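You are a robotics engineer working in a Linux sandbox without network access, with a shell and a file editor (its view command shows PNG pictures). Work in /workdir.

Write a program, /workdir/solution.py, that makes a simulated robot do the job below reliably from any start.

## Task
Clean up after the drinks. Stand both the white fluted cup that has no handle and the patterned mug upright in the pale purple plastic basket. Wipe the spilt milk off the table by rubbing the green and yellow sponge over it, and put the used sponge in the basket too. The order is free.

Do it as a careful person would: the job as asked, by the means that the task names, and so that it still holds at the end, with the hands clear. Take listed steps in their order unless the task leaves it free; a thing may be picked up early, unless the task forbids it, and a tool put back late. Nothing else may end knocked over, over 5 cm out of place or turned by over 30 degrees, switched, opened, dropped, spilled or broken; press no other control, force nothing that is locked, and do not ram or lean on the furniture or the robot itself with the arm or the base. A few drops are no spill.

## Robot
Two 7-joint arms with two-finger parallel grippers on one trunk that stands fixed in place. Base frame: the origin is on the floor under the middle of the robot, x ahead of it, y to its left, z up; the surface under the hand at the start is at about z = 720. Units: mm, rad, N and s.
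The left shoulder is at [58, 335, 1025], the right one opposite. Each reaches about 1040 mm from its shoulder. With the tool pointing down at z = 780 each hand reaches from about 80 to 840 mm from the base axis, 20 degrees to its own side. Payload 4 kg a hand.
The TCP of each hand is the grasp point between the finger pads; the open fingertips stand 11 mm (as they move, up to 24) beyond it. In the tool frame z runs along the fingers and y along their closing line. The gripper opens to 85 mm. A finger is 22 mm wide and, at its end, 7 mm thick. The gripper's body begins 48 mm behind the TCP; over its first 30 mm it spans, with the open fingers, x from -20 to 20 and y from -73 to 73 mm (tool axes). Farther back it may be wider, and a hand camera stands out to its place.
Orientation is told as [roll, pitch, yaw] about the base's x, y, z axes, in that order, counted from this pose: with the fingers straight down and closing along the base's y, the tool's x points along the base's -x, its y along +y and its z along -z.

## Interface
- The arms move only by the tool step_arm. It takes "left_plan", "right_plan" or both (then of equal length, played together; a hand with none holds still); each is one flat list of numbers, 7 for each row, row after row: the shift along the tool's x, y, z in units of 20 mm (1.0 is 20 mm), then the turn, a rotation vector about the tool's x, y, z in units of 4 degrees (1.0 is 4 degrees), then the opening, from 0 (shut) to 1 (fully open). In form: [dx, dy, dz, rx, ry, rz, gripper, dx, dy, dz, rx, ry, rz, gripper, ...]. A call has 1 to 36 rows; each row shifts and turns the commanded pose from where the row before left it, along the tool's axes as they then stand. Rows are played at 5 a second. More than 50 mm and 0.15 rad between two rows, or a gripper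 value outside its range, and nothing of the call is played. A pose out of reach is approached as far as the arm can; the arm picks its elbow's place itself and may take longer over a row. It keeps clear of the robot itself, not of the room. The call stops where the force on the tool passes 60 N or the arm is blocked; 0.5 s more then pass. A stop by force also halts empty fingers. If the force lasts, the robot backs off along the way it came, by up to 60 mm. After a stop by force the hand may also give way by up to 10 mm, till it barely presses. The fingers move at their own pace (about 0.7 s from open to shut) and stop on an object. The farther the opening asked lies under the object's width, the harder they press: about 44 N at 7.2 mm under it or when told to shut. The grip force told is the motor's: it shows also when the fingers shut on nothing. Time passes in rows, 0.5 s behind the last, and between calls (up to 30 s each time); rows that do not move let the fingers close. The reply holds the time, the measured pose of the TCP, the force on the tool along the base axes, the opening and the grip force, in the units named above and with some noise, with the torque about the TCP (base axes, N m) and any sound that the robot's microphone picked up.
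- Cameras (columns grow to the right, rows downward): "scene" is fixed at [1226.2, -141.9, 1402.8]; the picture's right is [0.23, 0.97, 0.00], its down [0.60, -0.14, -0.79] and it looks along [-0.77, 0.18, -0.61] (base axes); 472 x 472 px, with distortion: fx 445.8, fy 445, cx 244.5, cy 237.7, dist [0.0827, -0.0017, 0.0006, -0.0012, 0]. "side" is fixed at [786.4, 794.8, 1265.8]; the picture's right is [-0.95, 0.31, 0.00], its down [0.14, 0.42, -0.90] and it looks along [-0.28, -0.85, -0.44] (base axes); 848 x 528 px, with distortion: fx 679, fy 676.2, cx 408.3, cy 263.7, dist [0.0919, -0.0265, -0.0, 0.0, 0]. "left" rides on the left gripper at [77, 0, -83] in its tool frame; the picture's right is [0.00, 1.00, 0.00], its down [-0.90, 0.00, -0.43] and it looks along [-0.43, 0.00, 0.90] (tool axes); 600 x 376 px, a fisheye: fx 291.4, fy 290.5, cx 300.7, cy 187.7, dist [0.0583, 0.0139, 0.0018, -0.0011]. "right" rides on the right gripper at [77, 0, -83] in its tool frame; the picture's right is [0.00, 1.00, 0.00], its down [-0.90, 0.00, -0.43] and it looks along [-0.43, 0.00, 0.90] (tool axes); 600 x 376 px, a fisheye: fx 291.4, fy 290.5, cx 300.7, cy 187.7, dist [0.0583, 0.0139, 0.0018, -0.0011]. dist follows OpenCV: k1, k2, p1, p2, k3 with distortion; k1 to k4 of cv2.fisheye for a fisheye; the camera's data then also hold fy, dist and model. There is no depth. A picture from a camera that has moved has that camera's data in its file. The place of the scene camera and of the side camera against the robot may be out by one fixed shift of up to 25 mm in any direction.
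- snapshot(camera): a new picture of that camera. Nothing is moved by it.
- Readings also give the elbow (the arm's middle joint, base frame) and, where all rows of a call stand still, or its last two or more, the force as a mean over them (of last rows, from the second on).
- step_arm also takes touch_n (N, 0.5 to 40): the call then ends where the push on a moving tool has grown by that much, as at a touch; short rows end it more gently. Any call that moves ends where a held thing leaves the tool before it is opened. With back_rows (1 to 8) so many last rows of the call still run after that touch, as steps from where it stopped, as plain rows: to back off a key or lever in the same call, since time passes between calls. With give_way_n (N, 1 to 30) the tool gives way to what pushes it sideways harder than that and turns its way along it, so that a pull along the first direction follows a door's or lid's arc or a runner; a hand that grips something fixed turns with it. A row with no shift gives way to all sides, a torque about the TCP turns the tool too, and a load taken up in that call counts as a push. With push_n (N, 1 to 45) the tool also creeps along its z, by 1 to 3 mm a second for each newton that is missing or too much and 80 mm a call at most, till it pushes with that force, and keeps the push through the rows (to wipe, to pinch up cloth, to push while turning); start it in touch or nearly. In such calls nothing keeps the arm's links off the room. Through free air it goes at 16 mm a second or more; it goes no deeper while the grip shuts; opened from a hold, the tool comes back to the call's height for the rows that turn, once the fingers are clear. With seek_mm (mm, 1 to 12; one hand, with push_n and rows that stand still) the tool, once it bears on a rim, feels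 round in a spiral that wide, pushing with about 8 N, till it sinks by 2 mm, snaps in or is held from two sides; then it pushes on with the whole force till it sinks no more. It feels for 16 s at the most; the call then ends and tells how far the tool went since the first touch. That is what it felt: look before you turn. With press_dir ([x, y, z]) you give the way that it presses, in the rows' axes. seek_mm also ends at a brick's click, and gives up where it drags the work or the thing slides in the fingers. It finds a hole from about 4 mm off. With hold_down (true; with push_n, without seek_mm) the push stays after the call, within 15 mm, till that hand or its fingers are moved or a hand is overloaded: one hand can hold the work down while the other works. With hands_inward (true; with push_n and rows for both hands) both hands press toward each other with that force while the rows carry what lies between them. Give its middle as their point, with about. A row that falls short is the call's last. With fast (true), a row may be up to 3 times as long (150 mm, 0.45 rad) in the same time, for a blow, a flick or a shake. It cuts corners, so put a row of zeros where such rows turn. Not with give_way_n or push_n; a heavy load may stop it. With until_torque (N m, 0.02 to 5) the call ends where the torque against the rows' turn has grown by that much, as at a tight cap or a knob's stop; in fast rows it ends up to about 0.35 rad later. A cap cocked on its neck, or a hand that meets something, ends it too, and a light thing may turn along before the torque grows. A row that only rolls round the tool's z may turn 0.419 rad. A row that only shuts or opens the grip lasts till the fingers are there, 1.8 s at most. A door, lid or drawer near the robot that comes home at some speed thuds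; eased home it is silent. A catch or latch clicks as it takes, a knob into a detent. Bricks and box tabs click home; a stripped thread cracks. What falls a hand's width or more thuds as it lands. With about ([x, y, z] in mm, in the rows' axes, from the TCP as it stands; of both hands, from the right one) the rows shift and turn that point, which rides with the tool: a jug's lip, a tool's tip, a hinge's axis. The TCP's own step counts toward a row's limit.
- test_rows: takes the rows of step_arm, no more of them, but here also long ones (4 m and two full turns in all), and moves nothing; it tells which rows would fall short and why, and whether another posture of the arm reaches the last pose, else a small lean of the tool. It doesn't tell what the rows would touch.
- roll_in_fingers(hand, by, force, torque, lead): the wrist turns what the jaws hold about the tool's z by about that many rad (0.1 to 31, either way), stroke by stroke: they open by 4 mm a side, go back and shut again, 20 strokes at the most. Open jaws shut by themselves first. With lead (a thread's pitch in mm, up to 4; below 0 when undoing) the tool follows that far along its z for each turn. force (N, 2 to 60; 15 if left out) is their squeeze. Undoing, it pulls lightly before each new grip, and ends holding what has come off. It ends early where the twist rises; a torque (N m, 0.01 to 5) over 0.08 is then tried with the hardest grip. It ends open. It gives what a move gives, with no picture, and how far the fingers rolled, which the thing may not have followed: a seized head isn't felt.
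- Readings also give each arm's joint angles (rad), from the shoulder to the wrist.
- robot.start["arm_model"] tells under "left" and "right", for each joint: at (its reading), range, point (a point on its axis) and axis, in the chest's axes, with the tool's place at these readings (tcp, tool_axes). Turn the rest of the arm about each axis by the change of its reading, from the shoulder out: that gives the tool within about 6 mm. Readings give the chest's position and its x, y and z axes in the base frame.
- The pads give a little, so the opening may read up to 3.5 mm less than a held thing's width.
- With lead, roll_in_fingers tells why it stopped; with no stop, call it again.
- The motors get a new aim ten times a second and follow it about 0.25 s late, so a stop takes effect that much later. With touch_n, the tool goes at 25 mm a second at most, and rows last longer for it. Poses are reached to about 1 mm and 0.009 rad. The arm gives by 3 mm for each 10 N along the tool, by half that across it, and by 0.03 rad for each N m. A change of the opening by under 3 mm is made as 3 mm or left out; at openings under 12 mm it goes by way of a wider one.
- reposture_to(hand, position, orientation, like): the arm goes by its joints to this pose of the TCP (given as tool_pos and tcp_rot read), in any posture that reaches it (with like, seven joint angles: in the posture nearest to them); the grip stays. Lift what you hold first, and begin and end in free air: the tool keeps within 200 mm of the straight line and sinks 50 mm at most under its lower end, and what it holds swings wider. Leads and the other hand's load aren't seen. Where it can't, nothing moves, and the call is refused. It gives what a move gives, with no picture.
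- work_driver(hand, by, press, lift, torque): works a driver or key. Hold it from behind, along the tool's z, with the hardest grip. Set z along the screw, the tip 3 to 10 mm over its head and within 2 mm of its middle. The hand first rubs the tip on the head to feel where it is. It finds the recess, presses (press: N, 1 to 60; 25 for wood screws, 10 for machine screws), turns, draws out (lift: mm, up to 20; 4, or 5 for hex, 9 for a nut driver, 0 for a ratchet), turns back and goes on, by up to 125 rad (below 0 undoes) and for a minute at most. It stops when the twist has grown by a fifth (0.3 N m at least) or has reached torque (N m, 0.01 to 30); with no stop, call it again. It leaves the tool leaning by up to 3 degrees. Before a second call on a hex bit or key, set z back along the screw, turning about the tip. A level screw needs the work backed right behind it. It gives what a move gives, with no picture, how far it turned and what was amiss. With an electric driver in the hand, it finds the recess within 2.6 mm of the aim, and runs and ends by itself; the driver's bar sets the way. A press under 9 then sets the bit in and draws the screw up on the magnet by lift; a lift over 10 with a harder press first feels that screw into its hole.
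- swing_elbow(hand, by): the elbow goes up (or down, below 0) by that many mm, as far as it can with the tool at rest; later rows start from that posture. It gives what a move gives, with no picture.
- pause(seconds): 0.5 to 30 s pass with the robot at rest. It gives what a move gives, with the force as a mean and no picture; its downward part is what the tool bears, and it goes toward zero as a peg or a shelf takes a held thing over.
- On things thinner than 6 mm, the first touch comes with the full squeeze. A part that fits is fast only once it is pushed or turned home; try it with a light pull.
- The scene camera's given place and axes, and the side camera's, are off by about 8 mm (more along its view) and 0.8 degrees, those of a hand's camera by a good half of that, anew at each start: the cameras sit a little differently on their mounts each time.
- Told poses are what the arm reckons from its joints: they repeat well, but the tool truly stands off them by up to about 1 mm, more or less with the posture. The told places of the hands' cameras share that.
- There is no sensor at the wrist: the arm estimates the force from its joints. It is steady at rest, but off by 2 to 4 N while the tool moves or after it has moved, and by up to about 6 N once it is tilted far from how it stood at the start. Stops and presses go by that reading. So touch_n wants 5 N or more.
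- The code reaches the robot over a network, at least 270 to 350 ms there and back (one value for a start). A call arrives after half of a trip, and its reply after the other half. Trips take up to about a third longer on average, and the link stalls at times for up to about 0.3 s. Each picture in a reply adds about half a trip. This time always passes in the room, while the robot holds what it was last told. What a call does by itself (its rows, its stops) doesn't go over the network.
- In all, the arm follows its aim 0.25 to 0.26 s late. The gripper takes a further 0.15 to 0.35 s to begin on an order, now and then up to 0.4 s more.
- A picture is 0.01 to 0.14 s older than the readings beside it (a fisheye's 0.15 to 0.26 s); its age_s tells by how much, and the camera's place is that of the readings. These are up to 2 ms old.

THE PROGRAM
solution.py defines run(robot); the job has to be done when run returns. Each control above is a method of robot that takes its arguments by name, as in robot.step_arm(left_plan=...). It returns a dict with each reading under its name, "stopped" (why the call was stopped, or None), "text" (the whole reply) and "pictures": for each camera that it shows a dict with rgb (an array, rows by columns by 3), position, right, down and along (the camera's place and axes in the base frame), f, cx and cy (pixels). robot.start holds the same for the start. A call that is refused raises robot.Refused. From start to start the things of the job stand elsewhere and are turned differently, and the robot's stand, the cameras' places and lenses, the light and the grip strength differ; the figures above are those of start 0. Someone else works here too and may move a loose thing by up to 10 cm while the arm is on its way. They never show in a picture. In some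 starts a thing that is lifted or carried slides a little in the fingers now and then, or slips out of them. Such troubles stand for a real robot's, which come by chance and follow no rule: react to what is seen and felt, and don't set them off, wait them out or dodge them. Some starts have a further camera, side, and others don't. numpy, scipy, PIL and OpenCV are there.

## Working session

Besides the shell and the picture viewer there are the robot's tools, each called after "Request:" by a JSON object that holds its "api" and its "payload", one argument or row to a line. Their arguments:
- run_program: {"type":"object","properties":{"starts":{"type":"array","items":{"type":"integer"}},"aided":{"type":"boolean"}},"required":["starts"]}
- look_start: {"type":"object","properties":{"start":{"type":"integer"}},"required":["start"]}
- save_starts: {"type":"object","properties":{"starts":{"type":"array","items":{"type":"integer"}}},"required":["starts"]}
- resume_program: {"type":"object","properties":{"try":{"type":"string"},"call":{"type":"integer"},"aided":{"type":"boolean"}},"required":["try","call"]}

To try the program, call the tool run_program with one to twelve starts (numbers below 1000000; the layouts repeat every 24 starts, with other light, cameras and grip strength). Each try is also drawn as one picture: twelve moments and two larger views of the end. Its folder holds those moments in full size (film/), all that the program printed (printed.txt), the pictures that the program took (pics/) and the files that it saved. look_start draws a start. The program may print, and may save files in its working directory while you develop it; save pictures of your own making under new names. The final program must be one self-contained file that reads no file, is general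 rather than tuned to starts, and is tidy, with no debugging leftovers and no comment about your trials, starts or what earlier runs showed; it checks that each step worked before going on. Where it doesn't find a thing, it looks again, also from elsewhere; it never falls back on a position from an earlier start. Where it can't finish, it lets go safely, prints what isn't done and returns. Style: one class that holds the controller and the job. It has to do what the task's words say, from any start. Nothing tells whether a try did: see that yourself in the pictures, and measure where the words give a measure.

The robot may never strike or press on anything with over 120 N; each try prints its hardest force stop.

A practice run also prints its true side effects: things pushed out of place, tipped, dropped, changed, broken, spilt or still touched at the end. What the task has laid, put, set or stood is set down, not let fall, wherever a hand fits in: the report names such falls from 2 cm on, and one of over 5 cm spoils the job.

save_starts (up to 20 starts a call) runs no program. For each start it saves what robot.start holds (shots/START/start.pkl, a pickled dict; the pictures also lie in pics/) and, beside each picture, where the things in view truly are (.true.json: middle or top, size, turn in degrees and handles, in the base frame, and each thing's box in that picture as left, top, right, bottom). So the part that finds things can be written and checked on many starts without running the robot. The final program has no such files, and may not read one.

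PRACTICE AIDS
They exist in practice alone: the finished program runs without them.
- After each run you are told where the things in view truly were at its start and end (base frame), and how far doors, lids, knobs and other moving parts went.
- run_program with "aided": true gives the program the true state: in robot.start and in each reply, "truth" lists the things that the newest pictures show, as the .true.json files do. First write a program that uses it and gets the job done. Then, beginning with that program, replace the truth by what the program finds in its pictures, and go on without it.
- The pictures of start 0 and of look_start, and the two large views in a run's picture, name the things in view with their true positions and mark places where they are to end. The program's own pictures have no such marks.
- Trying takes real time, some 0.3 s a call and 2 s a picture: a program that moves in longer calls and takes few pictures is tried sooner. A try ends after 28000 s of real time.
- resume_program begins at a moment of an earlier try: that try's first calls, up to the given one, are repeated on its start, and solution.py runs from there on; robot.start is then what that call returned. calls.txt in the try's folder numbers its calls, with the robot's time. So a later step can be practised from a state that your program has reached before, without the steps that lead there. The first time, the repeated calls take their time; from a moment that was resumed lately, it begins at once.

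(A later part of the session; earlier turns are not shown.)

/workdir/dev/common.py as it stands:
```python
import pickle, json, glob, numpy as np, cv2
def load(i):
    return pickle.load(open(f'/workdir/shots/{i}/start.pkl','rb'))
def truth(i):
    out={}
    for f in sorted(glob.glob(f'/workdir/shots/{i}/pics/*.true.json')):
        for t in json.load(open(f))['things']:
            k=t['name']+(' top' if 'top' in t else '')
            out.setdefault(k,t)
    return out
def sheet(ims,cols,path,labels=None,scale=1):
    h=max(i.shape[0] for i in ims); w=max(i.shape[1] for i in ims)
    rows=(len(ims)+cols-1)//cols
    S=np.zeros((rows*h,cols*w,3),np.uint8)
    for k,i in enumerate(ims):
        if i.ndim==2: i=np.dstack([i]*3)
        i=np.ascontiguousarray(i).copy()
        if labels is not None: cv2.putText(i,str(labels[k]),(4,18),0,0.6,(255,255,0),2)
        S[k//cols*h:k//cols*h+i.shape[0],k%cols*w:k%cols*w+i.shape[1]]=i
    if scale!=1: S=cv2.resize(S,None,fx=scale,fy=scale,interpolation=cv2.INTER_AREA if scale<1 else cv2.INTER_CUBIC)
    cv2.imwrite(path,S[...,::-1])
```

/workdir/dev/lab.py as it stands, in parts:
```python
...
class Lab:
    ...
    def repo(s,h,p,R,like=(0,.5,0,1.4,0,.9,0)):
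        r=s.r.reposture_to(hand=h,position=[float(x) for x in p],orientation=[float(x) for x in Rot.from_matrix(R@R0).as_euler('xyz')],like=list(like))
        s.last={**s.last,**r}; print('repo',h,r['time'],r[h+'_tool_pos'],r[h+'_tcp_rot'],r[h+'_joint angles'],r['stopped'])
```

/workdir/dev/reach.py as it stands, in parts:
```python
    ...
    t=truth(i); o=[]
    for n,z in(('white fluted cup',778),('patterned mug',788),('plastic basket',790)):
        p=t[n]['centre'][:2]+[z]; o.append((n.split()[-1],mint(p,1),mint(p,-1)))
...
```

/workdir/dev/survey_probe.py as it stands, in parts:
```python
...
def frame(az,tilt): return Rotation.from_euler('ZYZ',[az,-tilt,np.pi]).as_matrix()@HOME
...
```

```bash
cd /workdir/dev
cat > part_head.py <<'E'
"""Clean up after the drinks: cup and mug into the basket, wipe up the milk, sponge into the basket.

Lengths are in mm and angles in rad, in the robot's base frame; heights count from the table top.
A hand pose is (x, y, z, heading, lean): the fingers lean from straight down toward the heading,
they close level and across it, and the hand's camera is on the upper side.
"""
import itertools

import cv2
import numpy as np
from scipy.optimize import least_squares, minimize
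from scipy.spatial import cKDTree
from scipy.spatial.transform import Rotation

TABLE = 720.0
WORKSPACE = (200.0, 1060.0, -480.0, 480.0)

# The robot.
SIDE = {"left": 1, "right": -1}
SHOULDER = np.array([58.0, 335.0, 1025.0])
UPPER_ARM, FOREARM, WRIST_TO_TCP = 421.0, 314.5, 309.5
FINGERS_DOWN = np.diag([-1.0, 1.0, -1.0])
FULL_OPENING = 85.0
MOUNT_SPREAD = np.array([3.0, 3.0, 3.0, 0.005, 0.005, 0.005])

# The things.
LIP_RADIUS = 36.5
LIP_HEIGHT = {"cup": 73.5, "mug": 84.5}
HANDLE = np.array([[46.0, 71.0], [54.0, 70.0], [62.0, 65.0], [67.0, 56.0], [68.0, 45.0], [63.0, 32.0]])
SPONGE = np.array([45.0, 30.0, 32.0])  # half length, half width, height
BASKET_RIM = np.array([165.0, 128.0, 87.0])  # half length, half width, height
BASKET_FLOOR = np.array([146.0, 107.0, 3.0])
BASKET_CORNER, BASKET_HANDLE_RISE = 40.0, 15.0


def wrap(angle):
    return (angle + np.pi) % (2 * np.pi) - np.pi


def unit(angle):
    return np.stack([np.cos(angle), np.sin(angle)], -1)


def at_height(xy, height):
    xy = np.asarray(xy, float)
    return np.concatenate([xy, np.broadcast_to(TABLE + height, xy.shape[:-1])[..., None]], -1)


def to_base(points, place):
    """Points given in a thing's own frame, for the thing at place (x, y, z of its foot, yaw)."""
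    place = np.asarray(place, float)[..., None, :]
    c, s = np.cos(place[..., 3]), np.sin(place[..., 3])
    x, y, z = points.T[:3]
    return place[..., :3] + np.stack([c * x - s * y, s * x + c * y, z + 0 * c], -1)


def to_own(xy, place):
    offset = np.asarray(xy, float)[..., :2] - place[:2]
    return np.stack([offset @ unit(place[3]), offset @ unit(place[3] + np.pi / 2)], -1)


def rounded_rectangle(half_x, half_y, corner, height, spacing):
    """Points along a level outline and their outward normals."""
    inner = np.array([half_x, half_y]) - corner
    hubs = inner * np.array([[1, 1], [-1, 1], [-1, -1], [1, -1], [1, 1]])
    points, normals = [], []
    for k in range(4):
        arc = unit((k + np.linspace(0, 1, max(2, int(1.57 * corner / spacing)), endpoint=False)) * np.pi / 2)
        out = unit((k + 1) * np.pi / 2)
        side = np.linspace(hubs[k], hubs[k + 1], int(np.linalg.norm(hubs[k + 1] - hubs[k]) / spacing), endpoint=False)
        points += [hubs[k] + corner * arc, side + corner * out]
        normals += [arc, np.tile(out, (len(side), 1))]
    points, normals = np.concatenate(points), np.concatenate(normals)
    return np.c_[points, np.full(len(points), height)], np.c_[normals, np.zeros(len(points))]


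def plane(region, cell, height):
    """A grid of points on a level plane; rows run along x and columns along y."""
    x0, x1, y0, y1 = region
    return at_height(np.stack(np.meshgrid(np.arange(x0, x1, cell), np.arange(y0, y1, cell), indexing="ij"), -1), height)


def around(xy, half):
    return xy[0] - half, xy[0] + half, xy[1] - half, xy[1] + half


def disc(radius):
    return cv2.getStructuringElement(cv2.MORPH_ELLIPSE, (2 * radius + 1, 2 * radius + 1))


def blur(image, sigma):
    return cv2.GaussianBlur(image, (0, 0), sigma)


E
cat > part_vision.py <<'E'
    # ------------------------------------------------------------------ cameras

    def make_view(self, camera, picture):
        """A picture with the channels that are searched and a mask of what the own fingers leave free."""
        view = dict(picture, camera=camera)
        u, _, v = np.linalg.svd(np.array([picture["right"], picture["down"], picture["along"]], float).T)
        view["axes"] = u @ v
        rgb = picture["rgb"].astype(np.float32)
        red, green, blue = np.moveaxis(rgb, 2, 0)
        view["grey"] = rgb.mean(2)
        view["light"] = np.log(view["grey"] + 10)
        view["green"] = blur(3 * (green - np.maximum(red, blue)) / (view["grey"] + 20), 0.7)
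        view["free"] = np.ones(red.shape, np.float32)
        if camera in SIDE:
            finger = np.array([[85, 37], [140, 37], [215, 100], [280, 200], [60, 200]])
            for sign in (1, -1):
                cv2.fillPoly(view["free"], [np.int32(finger * [sign, 1] + [view["cx"], view["cy"]])], 0)
            view["free"][-22:] = 0
        return view

    def camera_frame(self, view, mount=None):
        mount = self.mount[view["camera"]] if mount is None else mount
        axes = view["axes"]
        return view["position"] + axes @ mount[:3], axes @ Rotation.from_rotvec(mount[3:]).as_matrix()

    def project(self, view, points):
        origin, axes = self.camera_frame(view)
        x, y, z = np.moveaxis(((points - origin) @ axes).astype(np.float32), -1, 0)
        radius = np.hypot(x, y) + 1e-6
        angle = np.minimum(np.arctan2(radius, z), 1.5)
        k = [float(value) for value in view["dist"]]
        if view.get("model") == "fisheye":
            t = angle * angle
            scale = angle * (1 + t * (k[0] + t * (k[1] + t * (k[2] + t * k[3])))) / radius
        else:
            slope = np.tan(np.minimum(angle, 0.9))
            scale = slope * (1 + slope ** 2 * (k[0] + slope ** 2 * k[1])) / radius
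        return np.stack([view["cx"] + view["f"] * scale * x, view["cy"] + view["fy"] * scale * y], -1)

    def sample(self, view, points, *channels):
        """The values of the picture's channels at an array of points; 'free' is zero outside the picture."""
        pixels = self.project(view, np.atleast_3d(points.T).T if points.ndim == 2 else points).astype(np.float32)
        if points.ndim == 2:
            pixels = self.project(view, points[None]).astype(np.float32)
        return [cv2.remap(view[name], pixels, None, cv2.INTER_LINEAR,
                          borderMode=cv2.BORDER_CONSTANT if name == "free" else cv2.BORDER_REPLICATE
                          ).reshape(points.shape[:-1]) for name in channels]

    def without(self, view, clouds, margin=4):
        """The view with the outlines of these point clouds masked out."""
        free = view["free"].copy()
        for cloud in clouds:
            hull = cv2.convexHull(np.int32(np.round(self.project(view, cloud))))
            cv2.fillPoly(free, [hull], 0)
            cv2.polylines(free, [hull], True, 0, 2 * margin)
        return dict(view, free=free)

    def calibrate(self, views):
        """Finds how the hand cameras sit on their mounts, by making the views agree on the table's grain."""
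        cell, half, reach = 2.0, 12, 8
        grid = plane(WORKSPACE, cell, 0.0)
        grain, usable = [], []
        for view in views:
            light, free = self.sample(view, grid, "light", "free")
            grain.append(blur(light, 1.0) - blur(light, 4.0))
            square = np.ones((2 * (half + reach) + 1,) * 2, np.uint8)
            usable.append(cv2.erode(np.uint8(free > 0.99), square, borderValue=0))
        pairs = []
        for a, b in itertools.combinations(range(len(views)), 2):
            matches = []
            for i, j in np.argwhere((usable[a] & usable[b])[::16, ::16]) * 16:
                wide = half + reach
                fit = cv2.matchTemplate(grain[b][i - wide:i + wide + 1, j - wide:j + wide + 1],
                                        grain[a][i - half:i + half + 1, j - half:j + half + 1], cv2.TM_CCOEFF_NORMED)
                u, v = np.unravel_index(fit.argmax(), fit.shape)
                if fit[u, v] < 0.6 or min(u, v) == 0 or max(u, v) == 2 * reach:
                    continue
                before, after = fit[[u - 1, u], [v, v - 1]], fit[[u + 1, u], [v, v + 1]]
                sharpness = 2 * fit[u, v] - before - after
                if sharpness.min() > 0.03:
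                    shift = np.array([u, v]) - reach + (after - before) / (2 * sharpness)
                    matches.append([grid[i, j], grid[i, j] + cell * np.r_[shift, 0]])
            if matches:
                frames = [self.camera_frame(views[k]) for k in (a, b)]
                pairs.append([(views[k], (points - origin) @ axes)
                              for k, points, (origin, axes) in zip((a, b), np.swapaxes(matches, 0, 1), frames)])
        if not pairs:
            return

        def mounts(x):
            return dict(zip(SIDE, x.reshape(2, 6) * MOUNT_SPREAD))

        def on_table(view, rays, x):
            origin, axes = self.camera_frame(view, mounts(x)[view["camera"]])
            rays = rays @ axes.T
            return origin[:2] + rays[:, :2] * (TABLE - origin[2]) / rays[:, 2:]

        def mismatch(x):
            return np.concatenate([on_table(*a, x) - on_table(*b, x) for a, b in pairs])

        x = np.zeros(12)
        for tolerance in (4.0, 2.0, 1.0, 1.0):
            weight = 1 / (1 + (mismatch(x) ** 2).sum(1, keepdims=True) / tolerance ** 2)
            x = least_squares(lambda y: np.r_[(mismatch(y) * weight).ravel(), y], x, max_nfev=4).x
        self.mount.update(mounts(x))

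    # ------------------------------------------------------------------ shapes

    @staticmethod
    def outline(name):
        """The top edge by which a thing is recognised, with its normals, and the channel that shows it."""
        if name in LIP_HEIGHT:
            return (*rounded_rectangle(LIP_RADIUS, LIP_RADIUS, LIP_RADIUS, LIP_HEIGHT[name], 2.0), "light")
        if name == "sponge":
            return (*rounded_rectangle(*SPONGE[:2], 6.0, SPONGE[2] - 1, 2.0), "green")
        points, normals = rounded_rectangle(*BASKET_RIM[:2], BASKET_CORNER, BASKET_RIM[2], 4.0)
        level = np.abs(points[:, 1]) > 60
        return points[level], normals[level], "light"

    @staticmethod
    def surface(name):
        """Points on a thing's surface, in its own frame."""
        if name == "sponge":
            return np.concatenate([rounded_rectangle(*SPONGE[:2] * size, 3.0, height, 5.0)[0] for size, height in
                                   ((1, 2.0), (1, 16.0), (1, SPONGE[2]), (0.7, SPONGE[2]), (0.3, SPONGE[2]))])
        if name == "basket":
            rings = [rounded_rectangle(*size[:2], BASKET_CORNER, size[2], 6.0)[0]
                     for size in np.linspace(BASKET_FLOOR, BASKET_RIM - [8, 8, 0], 13)]
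            rim = rounded_rectangle(*BASKET_RIM[:2], BASKET_CORNER, BASKET_RIM[2], 6.0)[0]
            rim[:, 2] += BASKET_HANDLE_RISE * np.clip(1.5 - np.abs(rim[:, 1]) / 50, 0, 1)
            return np.concatenate(rings + [rim, rim * [0.965, 1, 1]])
        body = [rounded_rectangle(37.5, 37.5, 37.5, height, 6.0)[0]
                for height in np.linspace(4, LIP_HEIGHT[name] + 1.5, 10)]
        if name == "mug":
            body += [np.c_[HANDLE[:, 0] + dx, np.full(len(HANDLE), dy), HANDLE[:, 1] + dz]
                     for dx, dy, dz in ((0, 5, 0), (0, -5, 0), (5, 0, 0), (0, 0, 5))]
        return np.concatenate(body)

    def cloud(self, name):
        return to_base(self.surface(name), self.places[name])

    # ------------------------------------------------------------------ finding things

    def candidates(self, name, views, region, foot, count=3):
        """The places in a region where the views' edges best follow the thing's outline."""
        points, normals, channel = self.outline(name)
        cell = 4.0 if name == "basket" else 2.0
        half = int(np.linalg.norm(points[:, :2], axis=1).max() / cell) + 2
        grid = plane(np.add(region, half * cell * np.array([-1, 1, -1, 1])), cell, foot + points[0, 2])
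        edges = np.zeros((3, *grid.shape[:2]), np.float32)
        for view in views:
            image, free = self.sample(view, grid, channel, "free")
            free = cv2.erode(np.float32(free > 0.99), disc(1))
            slope = np.array(np.gradient(blur(image, 0.8)))
            edges[:2] += free * slope / (np.hypot(*slope) + 0.06)
            edges[2] += free
        found = []
        for yaw in [0.0] if name in LIP_HEIGHT else np.radians(np.arange(0, 180, 4)):
            cells = np.int32(np.round(to_base(points, [0, 0, 0, yaw])[:, :2] / cell)) + half
            kernel = np.zeros((3, 2 * half + 1, 2 * half + 1), np.float32)
            weights = np.c_[-to_base(normals, [0, 0, 0, yaw])[:, :2], np.ones(len(cells))] / len(cells)
            np.add.at(kernel, (slice(None), cells[:, 0], cells[:, 1]), weights.T)
            along_x, along_y, seen = (cv2.matchTemplate(e, k, cv2.TM_CCORR) for e, k in zip(edges, kernel))
            score = (along_x + along_y) / (seen + 0.15 * len(views))
            for _ in range(count):
                i, j = np.unravel_index(score.argmax(), score.shape)
                found.append((score[i, j], *grid[i + half, j + half, :2], TABLE + foot, yaw))
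                cv2.circle(score, (int(j), int(i)), int(30 / cell), -1, -1)
        best = []
        for _, *place in sorted(found, reverse=True):
            if len(best) < count and all(np.hypot(*(place[:2] - other[:2])) > 25 for other in best):
                best.append(np.array(place))
        return best

    def edge_contrast(self, name, views, place, width=1.5):
        """The drop across the thing's outline at each of its points that the views show."""
        points, normals, channel = self.outline(name)
        drops = []
        for view in views:
            step = width * np.linalg.norm(to_base(points, place).mean(0) - view["position"]) / view["f"]
            pair = np.array([to_base(points + side * step * normals, place) for side in (-1, 1)])
            image, free = self.sample(view, pair, "grey" if channel == "light" else channel, "free")
            drop = (image[0] - image[1]) / (150 if channel == "light" else 1.5)
            drops.append(drop[free.min(0) > 0.99])
        return np.concatenate(drops)

    def refine(self, name, views, place, free_height=False):
        """Moves the outline onto the edges; gives the place, the share of the outline found and the share seen."""
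        scale = np.diag([2.0, 2.0, 3.0, 0.015 if name == "basket" else 0.04])
        scale = scale[[True, True, free_height, name not in LIP_HEIGHT]]
        simplex = np.r_[np.zeros((1, len(scale))), np.eye(len(scale))]
        for width in (2.5, 1.2):
            def loss(x):
                drops = self.edge_contrast(name, views, place + x @ scale, width)
                return -drops.sum() / (len(drops) + 10)
            options = {"initial_simplex": simplex, "xatol": 0.05, "fatol": 1.0, "maxfev": 120}
            place = place + minimize(loss, simplex[0], method="Nelder-Mead", options=options).x @ scale
        drops = self.edge_contrast(name, views, place)
        found = np.clip(drops / 0.15, -1, 1).sum() / max(len(drops), 1)
        return place, found, len(drops) / len(self.outline(name)[0])

    def handle_direction(self, views, place):
        """Where the mug's handle stands out as a bright ridge, and how clearly."""
        yaws = np.radians(np.arange(0, 360, 3))
        places = np.c_[np.tile(place[:3], (len(yaws), 1)), yaws]
        ridge = np.concatenate([np.insert(HANDLE[:5], 1, side, axis=1) for side in (0, -11, 11)])
        total, seen = np.zeros(len(yaws)), np.zeros(len(yaws))
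        for view in views:
            light, free = (a.reshape(len(yaws), 3, -1) for a in self.sample(view, to_base(ridge, places), "light", "free"))
            free = free.min(1) > 0.99
            total += (np.clip(light[:, 0] - light[:, 1:].max(1), -0.3, 1) * free).sum(1)
            seen += free.sum(1)
        score = total / (seen + len(views))
        score = score + (np.roll(score, 1) + np.roll(score, -1)) / 2
        return wrap(yaws[score.argmax()]), score.max() / 2

    def detect(self, name, views, region, foot=0.0):
        """The place of a thing that stands upright in the region, or None."""
        best, best_found = None, 0.55
        for place in self.candidates(name, views, region, foot):
            place, found, seen = self.refine(name, views, place)
            if found <= best_found or seen < 0.4:
                continue
            if name in LIP_HEIGHT:
                lifted = self.refine(name, views, place, free_height=True)[0]
                if abs(lifted[2] - place[2]) > 5:
                    continue
            best, best_found = place, found
        return best

    def bare_end(self, views, place):
        """The basket's place, turned so that its x axis points to the end where nothing lies on its floor."""
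        x, y = np.meshgrid(np.arange(-130.0, 131, 2), np.arange(-90.0, 91, 2), indexing="ij")
        floor = to_base(np.c_[x.ravel(), y.ravel(), np.full(x.size, 5.0)], place).reshape(*x.shape, 3)
        total, seen = np.zeros(x.shape), np.zeros(x.shape)
        for view in views:
            light, free = self.sample(view, floor, "light", "free")
            sight = view["position"] - floor
            at_rim = to_own(floor + sight * (BASKET_RIM[2] + BASKET_HANDLE_RISE) / sight[..., 2:], place)
            free = cv2.erode(np.uint8((free > 0.99) & (np.abs(at_rim) < BASKET_RIM[:2] - 16).all(-1)), disc(4))
            total += free * np.abs(blur(light, 0.8) - blur(light, 2.5))
            seen += free
        ahead, behind = (total[end].sum() / max(seen[end].sum(), 1) for end in (x > 45, x < -45))
        return place if ahead < behind else np.r_[place[:3], wrap(place[3] + np.pi)]

    def find_milk(self, views, region):
        """Points of the sharp-edged white patch that all views put on the same spot of the table, or None."""
        grid = plane(region, 2.0, 0.5)
        clouds = [self.cloud(name) for name in self.places]
        layers = []
        for view in views:
            light, free = self.sample(self.without(view, clouds, 2), grid, "light", "free")
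            layers.append(np.where(free > 0.99, light - np.percentile(view["light"], 35), np.nan))
        layers = np.sort(layers, axis=0)
        seen = np.isfinite(layers).sum(0)
        low, high = (np.nan_to_num(np.take_along_axis(layers, np.int64(seen * share)[None], 0)[0]) for share in (0.25, 0.6))
        count, labels = cv2.connectedComponents(np.uint8(low > 0.8))
        best, best_score = None, 20.0
        for label in range(1, count):
            patch = np.uint8(labels == label)
            if not 250 < patch.sum() < 8000:
                continue
            inside = patch - cv2.erode(patch, disc(2)) > 0
            outside = (cv2.dilate(patch, disc(3)) - cv2.dilate(patch, disc(1)) > 0) & (seen > 0)
            score = (np.median(low[inside]) - np.median(high[outside])) * np.sqrt(4 * patch.sum()) if outside.any() else 0
            if score > best_score:
                best, best_score = grid[patch > 0], score
        return best

    def find_clutter(self, views):
        """Points where nearly all views see something that is neither the table nor a thing of the job."""
        clouds = [self.cloud(name) for name in self.places] + ([] if self.milk is None else [self.milk])
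        marked = []
        for view in views:
            smooth = blur(view["grey"], 0.7)
            ground = cv2.medianBlur(np.uint8(smooth), 51)
            odd = np.uint8(np.abs(np.log((smooth + 10) / (ground + 10.0))) > 0.33)
            marked.append(dict(self.without(view, clouds), odd=np.float32(cv2.dilate(odd, disc(1)))))
        points = []
        for height in np.arange(5.0, 120.0, 10.0):
            grid = plane(WORKSPACE, 4.0, height)
            odd, free = np.swapaxes([self.sample(view, grid, "odd", "free") for view in marked], 0, 1) > 0.5
            points.append(grid[(free.sum(0) >= 3) & ((odd & free).sum(0) > 0.8 * free.sum(0))])
        points = np.concatenate(points)
        if len(points):
            points = points[cKDTree(points).query_ball_point(points, 12.0, return_length=True) >= 5]
        return points

E
cat > test_vis.py <<'E'
import sys,time,os
from common import *
np.set_printoptions(suppress=True,linewidth=170,precision=1)
src=open('part_head.py').read()+'class V:\n'+open('part_vision.py').read(); exec(src)
def pics(run):
    out=[]
    for f in sorted(glob.glob(run+'/pics/*.png')):
        p=json.load(open(f[:-4]+'.json')); p={k:np.array(v) if isinstance(v,list) else v for k,v in p.items()}
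        p['rgb']=cv2.imread(f)[...,::-1].copy(); out.append((os.path.basename(f)[4:-4],p))
    return out
if __name__=='__main__':
  ims=[]
  for run in sorted(glob.glob('../runs/006_*'),key=lambda r:int(r.split('start')[1])):
    i=int(run.split('start')[1]); T=truth(i); v=V(); v.mount={c:np.zeros(6) for c in('left','right','scene')}; v.places={}
    views=[v.make_view(c,p) for c,p in pics(run) if c in SIDE]
    t0=time.time(); v.calibrate(views); t1=time.time(); o=[]
    for n,tn in(('basket','plastic basket'),('cup','white fluted cup'),('mug','patterned mug'),('sponge','sponge')):
        t=T[tn]; c=np.array(t['centre'][:2])-(17.5*unit(np.radians(t['yaw'])) if n=='mug' else 0)
        cs=[v.refine(n,views,p)[1] for p in v.candidates(n,views,WORKSPACE,0)]
        p=v.detect(n,views,WORKSPACE)
        if p is None: o.append(f'{n} NONE {np.round(cs,2).tolist()}'); continue
        s=f'{n} {p[:2]-c} {np.round(cs,2).tolist()}'
        if n=='mug': p[3],q=v.handle_direction(views,p); s+=' h%.0f %.2f'%(np.degrees(wrap(p[3]-np.radians(t['yaw']))),q)
        if n=='basket': p=v.bare_end(views,p); s+=' y%.1f'%np.degrees(wrap(p[3]-np.radians(t['yaw']-90)))
        v.places[n]=p; o.append(s)
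    t2=time.time(); v.milk=v.find_milk(views,WORKSPACE); cl=v.find_clutter(views)
    print(i,*o,'t %.1f %.1f %.1f'%(t1-t0,t2-t1,time.time()-t2))
    G=plane(WORKSPACE,2,0); L=[np.where(f>.99,g,np.nan) for g,f in(v.sample(w,G,'grey','free') for w in views)]
    import warnings; warnings.simplefilter('ignore')
    im=np.dstack([np.nan_to_num(np.nanmedian(L,0)).astype(np.uint8)]*3)
    def put(P,col):
        for p in P: 
            a,b=int((p[0]-WORKSPACE[0])/2),int((p[1]-WORKSPACE[2])/2)
            if 0<=a<im.shape[0] and 0<=b<im.shape[1]: im[a,b]=col(p)
    if v.milk is not None: put(v.milk,lambda p:(0,200,255))
    for n in v.places: put(v.cloud(n),lambda p:(0,255,0))
    for d in((0,0,0),(2,0,0),(0,2,0),(2,2,0)): put(cl+d,lambda p:(255,int((p[2]-720)*2.1),0))
    ims.append(im)
  sheet(ims,4,'a.png',range(12))
E
python3 test_vis.py
```

```text
0 basket [-0.1  0.7] [0.9900000095367432, 0.5699999928474426, 0.4699999988079071] y-0.4 cup [-0.3  0.1] [1.0, 0.10000000149011612, 0.27000001072883606] mug [-1.8  0.1] [1.0, 0.18000000715255737, 0.33000001311302185] h-1 0.44 sponge [-3.6 -3.7] [0.8199999928474426, 0.8199999928474426, 0.44999998807907104] t 1.2 4.5 0.3
1 basket [-0.   0.6] [0.9900000095367432, 0.6299999952316284, 0.9900000095367432] y0.1 cup [ 0.2 -1. ] [0.9100000262260437, 0.25999999046325684, 0.20999999344348907] mug [-0.8 -0.7] [0.9900000095367432, 0.3199999928474426, 0.27000001072883606] h-3 0.24 sponge [-3.1 -4.6] [0.949999988079071, 0.949999988079071, 0.4300000071525574] t 1.4 4.3 0.3
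2 basket [-0.3  0.1] [1.0, 0.6000000238418579, 0.5299999713897705] y0.3 cup [-0.4  0.1] [0.9399999976158142, 0.23000000417232513, 0.2199999988079071] mug [ 0.6 -0.4] [0.949999988079071, 0.3499999940395355, 0.36000001430511475] h1 0.39 sponge [-4.7 -2.5] [0.8999999761581421, 0.4300000071525574, 0.8899999856948853] t 1.5 5.9 0.5
3 basket [ 0.2 -0.6] [0.949999988079071, 0.5299999713897705, 0.5299999713897705] y180.0 cup [0.1 0.4] [0.9700000286102295, 0.5799999833106995, 0.2800000011920929] mug [ 0.6 -1.1] [0.8899999856948853, 0.4099999964237213, 0.3199999928474426] h2 0.39 sponge [-4.6 -0.2] [0.8799999952316284, 0.8799999952316284, 0.8799999952316284] t 1.8 6.9 0.3
4 basket [-0.2  0.1] [0.9700000286102295, 0.6000000238418579, 0.5799999833106995] y0.4 cup [-0.3  1. ] [0.9599999785423279, 0.3100000023841858, 0.3199999928474426] mug [1.6 1.1] [0.9700000286102295, 0.27000001072883606, 0.4000000059604645] h0 0.33 sponge [-1.2 -3.3] [0.8100000023841858, 0.4099999964237213, 0.8100000023841858] t 2.1 4.6 0.3
5 basket [ 0.1 -0.3] [0.9900000095367432, 0.6600000262260437, 0.6399999856948853] y0.5 cup [-0.1  0.6] [0.9900000095367432, 0.07000000029802322, 0.20000000298023224] mug [ 1.1 -1.8] [0.949999988079071, 0.47999998927116394, 0.23000000417232513] h1 0.42 sponge [-4.1  2. ] [0.8500000238418579, 0.8500000238418579, 0.41999998688697815] t 2.1 4.7 0.4
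6 basket [0.5 0.4] [0.9900000095367432, 0.6299999952316284, 0.6100000143051147] y0.0 cup [0.1 0.3] [0.9700000286102295, 0.2800000011920929, 0.5400000214576721] mug [1.4 1.2] [0.8899999856948853, 0.41999998688697815, 0.3700000047683716] h1 0.32 sponge [ 1.6 -5. ] [0.7799999713897705, 0.4399999976158142, 0.7799999713897705] t 2.7 8.0 0.4
7 basket [0.2 1.2] [0.9900000095367432, 0.5899999737739563, 0.6000000238418579] y0.4 cup [0.5 1. ] [0.9700000286102295, 0.27000001072883606, 0.25999999046325684] mug [2.2 0.1] [0.9700000286102295, 0.3799999952316284, 0.30000001192092896] h1 0.45 sponge [-4.4 -1.6] [0.7900000214576721, 0.4300000071525574, 0.7900000214576721] t 1.6 6.6 0.9
8 basket [ 0.2 -1. ] [0.9900000095367432, 0.6100000143051147, 0.550000011920929] y0.2 cup [ 0.  -0.4] [1.0, 0.18000000715255737, 0.6000000238418579] mug [0.1 1.3] [0.9700000286102295, 0.3400000035762787, 0.6100000143051147] h1 0.28 sponge [ 3.9 -0.8] [0.9100000262260437, 0.49000000953674316, 0.9100000262260437] t 3.2 8.3 0.6
9 basket [ 0.5 -0. ] [0.9900000095367432, 0.6000000238418579, 0.9900000095367432] y-0.5 cup [ 1.5 -0. ] [1.0, 0.2800000011920929, 0.27000001072883606] mug [ 2.8 -0.1] [0.9399999976158142, 0.2800000011920929, 0.3199999928474426] h1 0.35 sponge [-2.9 -3.9] [0.8100000023841858, 0.44999998807907104, 0.8100000023841858] t 2.5 4.9 0.3
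10 basket [0.1 1.1] [0.9900000095367432, 0.6299999952316284, 0.6000000238418579] y-0.1 cup [ 0.4 -0.1] [1.0, 0.3499999940395355, 0.4000000059604645] mug [ 1.5 -0.6] [0.9700000286102295, 0.46000000834465027, 0.33000001311302185] h2 0.22 sponge [-3.9  0.6] [0.8299999833106995, 0.8199999928474426, 0.8299999833106995] t 1.5 5.2 0.4
11 basket [ 0.8 -0.1] [0.9900000095367432, 0.6000000238418579, 0.5400000214576721] y0.2 cup [0.4 0.3] [0.9800000190734863, 0.3799999952316284, 0.10999999940395355] mug [ 0.3 -0.5] [0.9800000190734863, 0.3700000047683716, 0.25999999046325684] h-1 0.39 sponge [-5.1 -1.6] [0.8399999737739563, 0.8399999737739563, 0.8500000238418579] t 1.6 4.7 0.3
```

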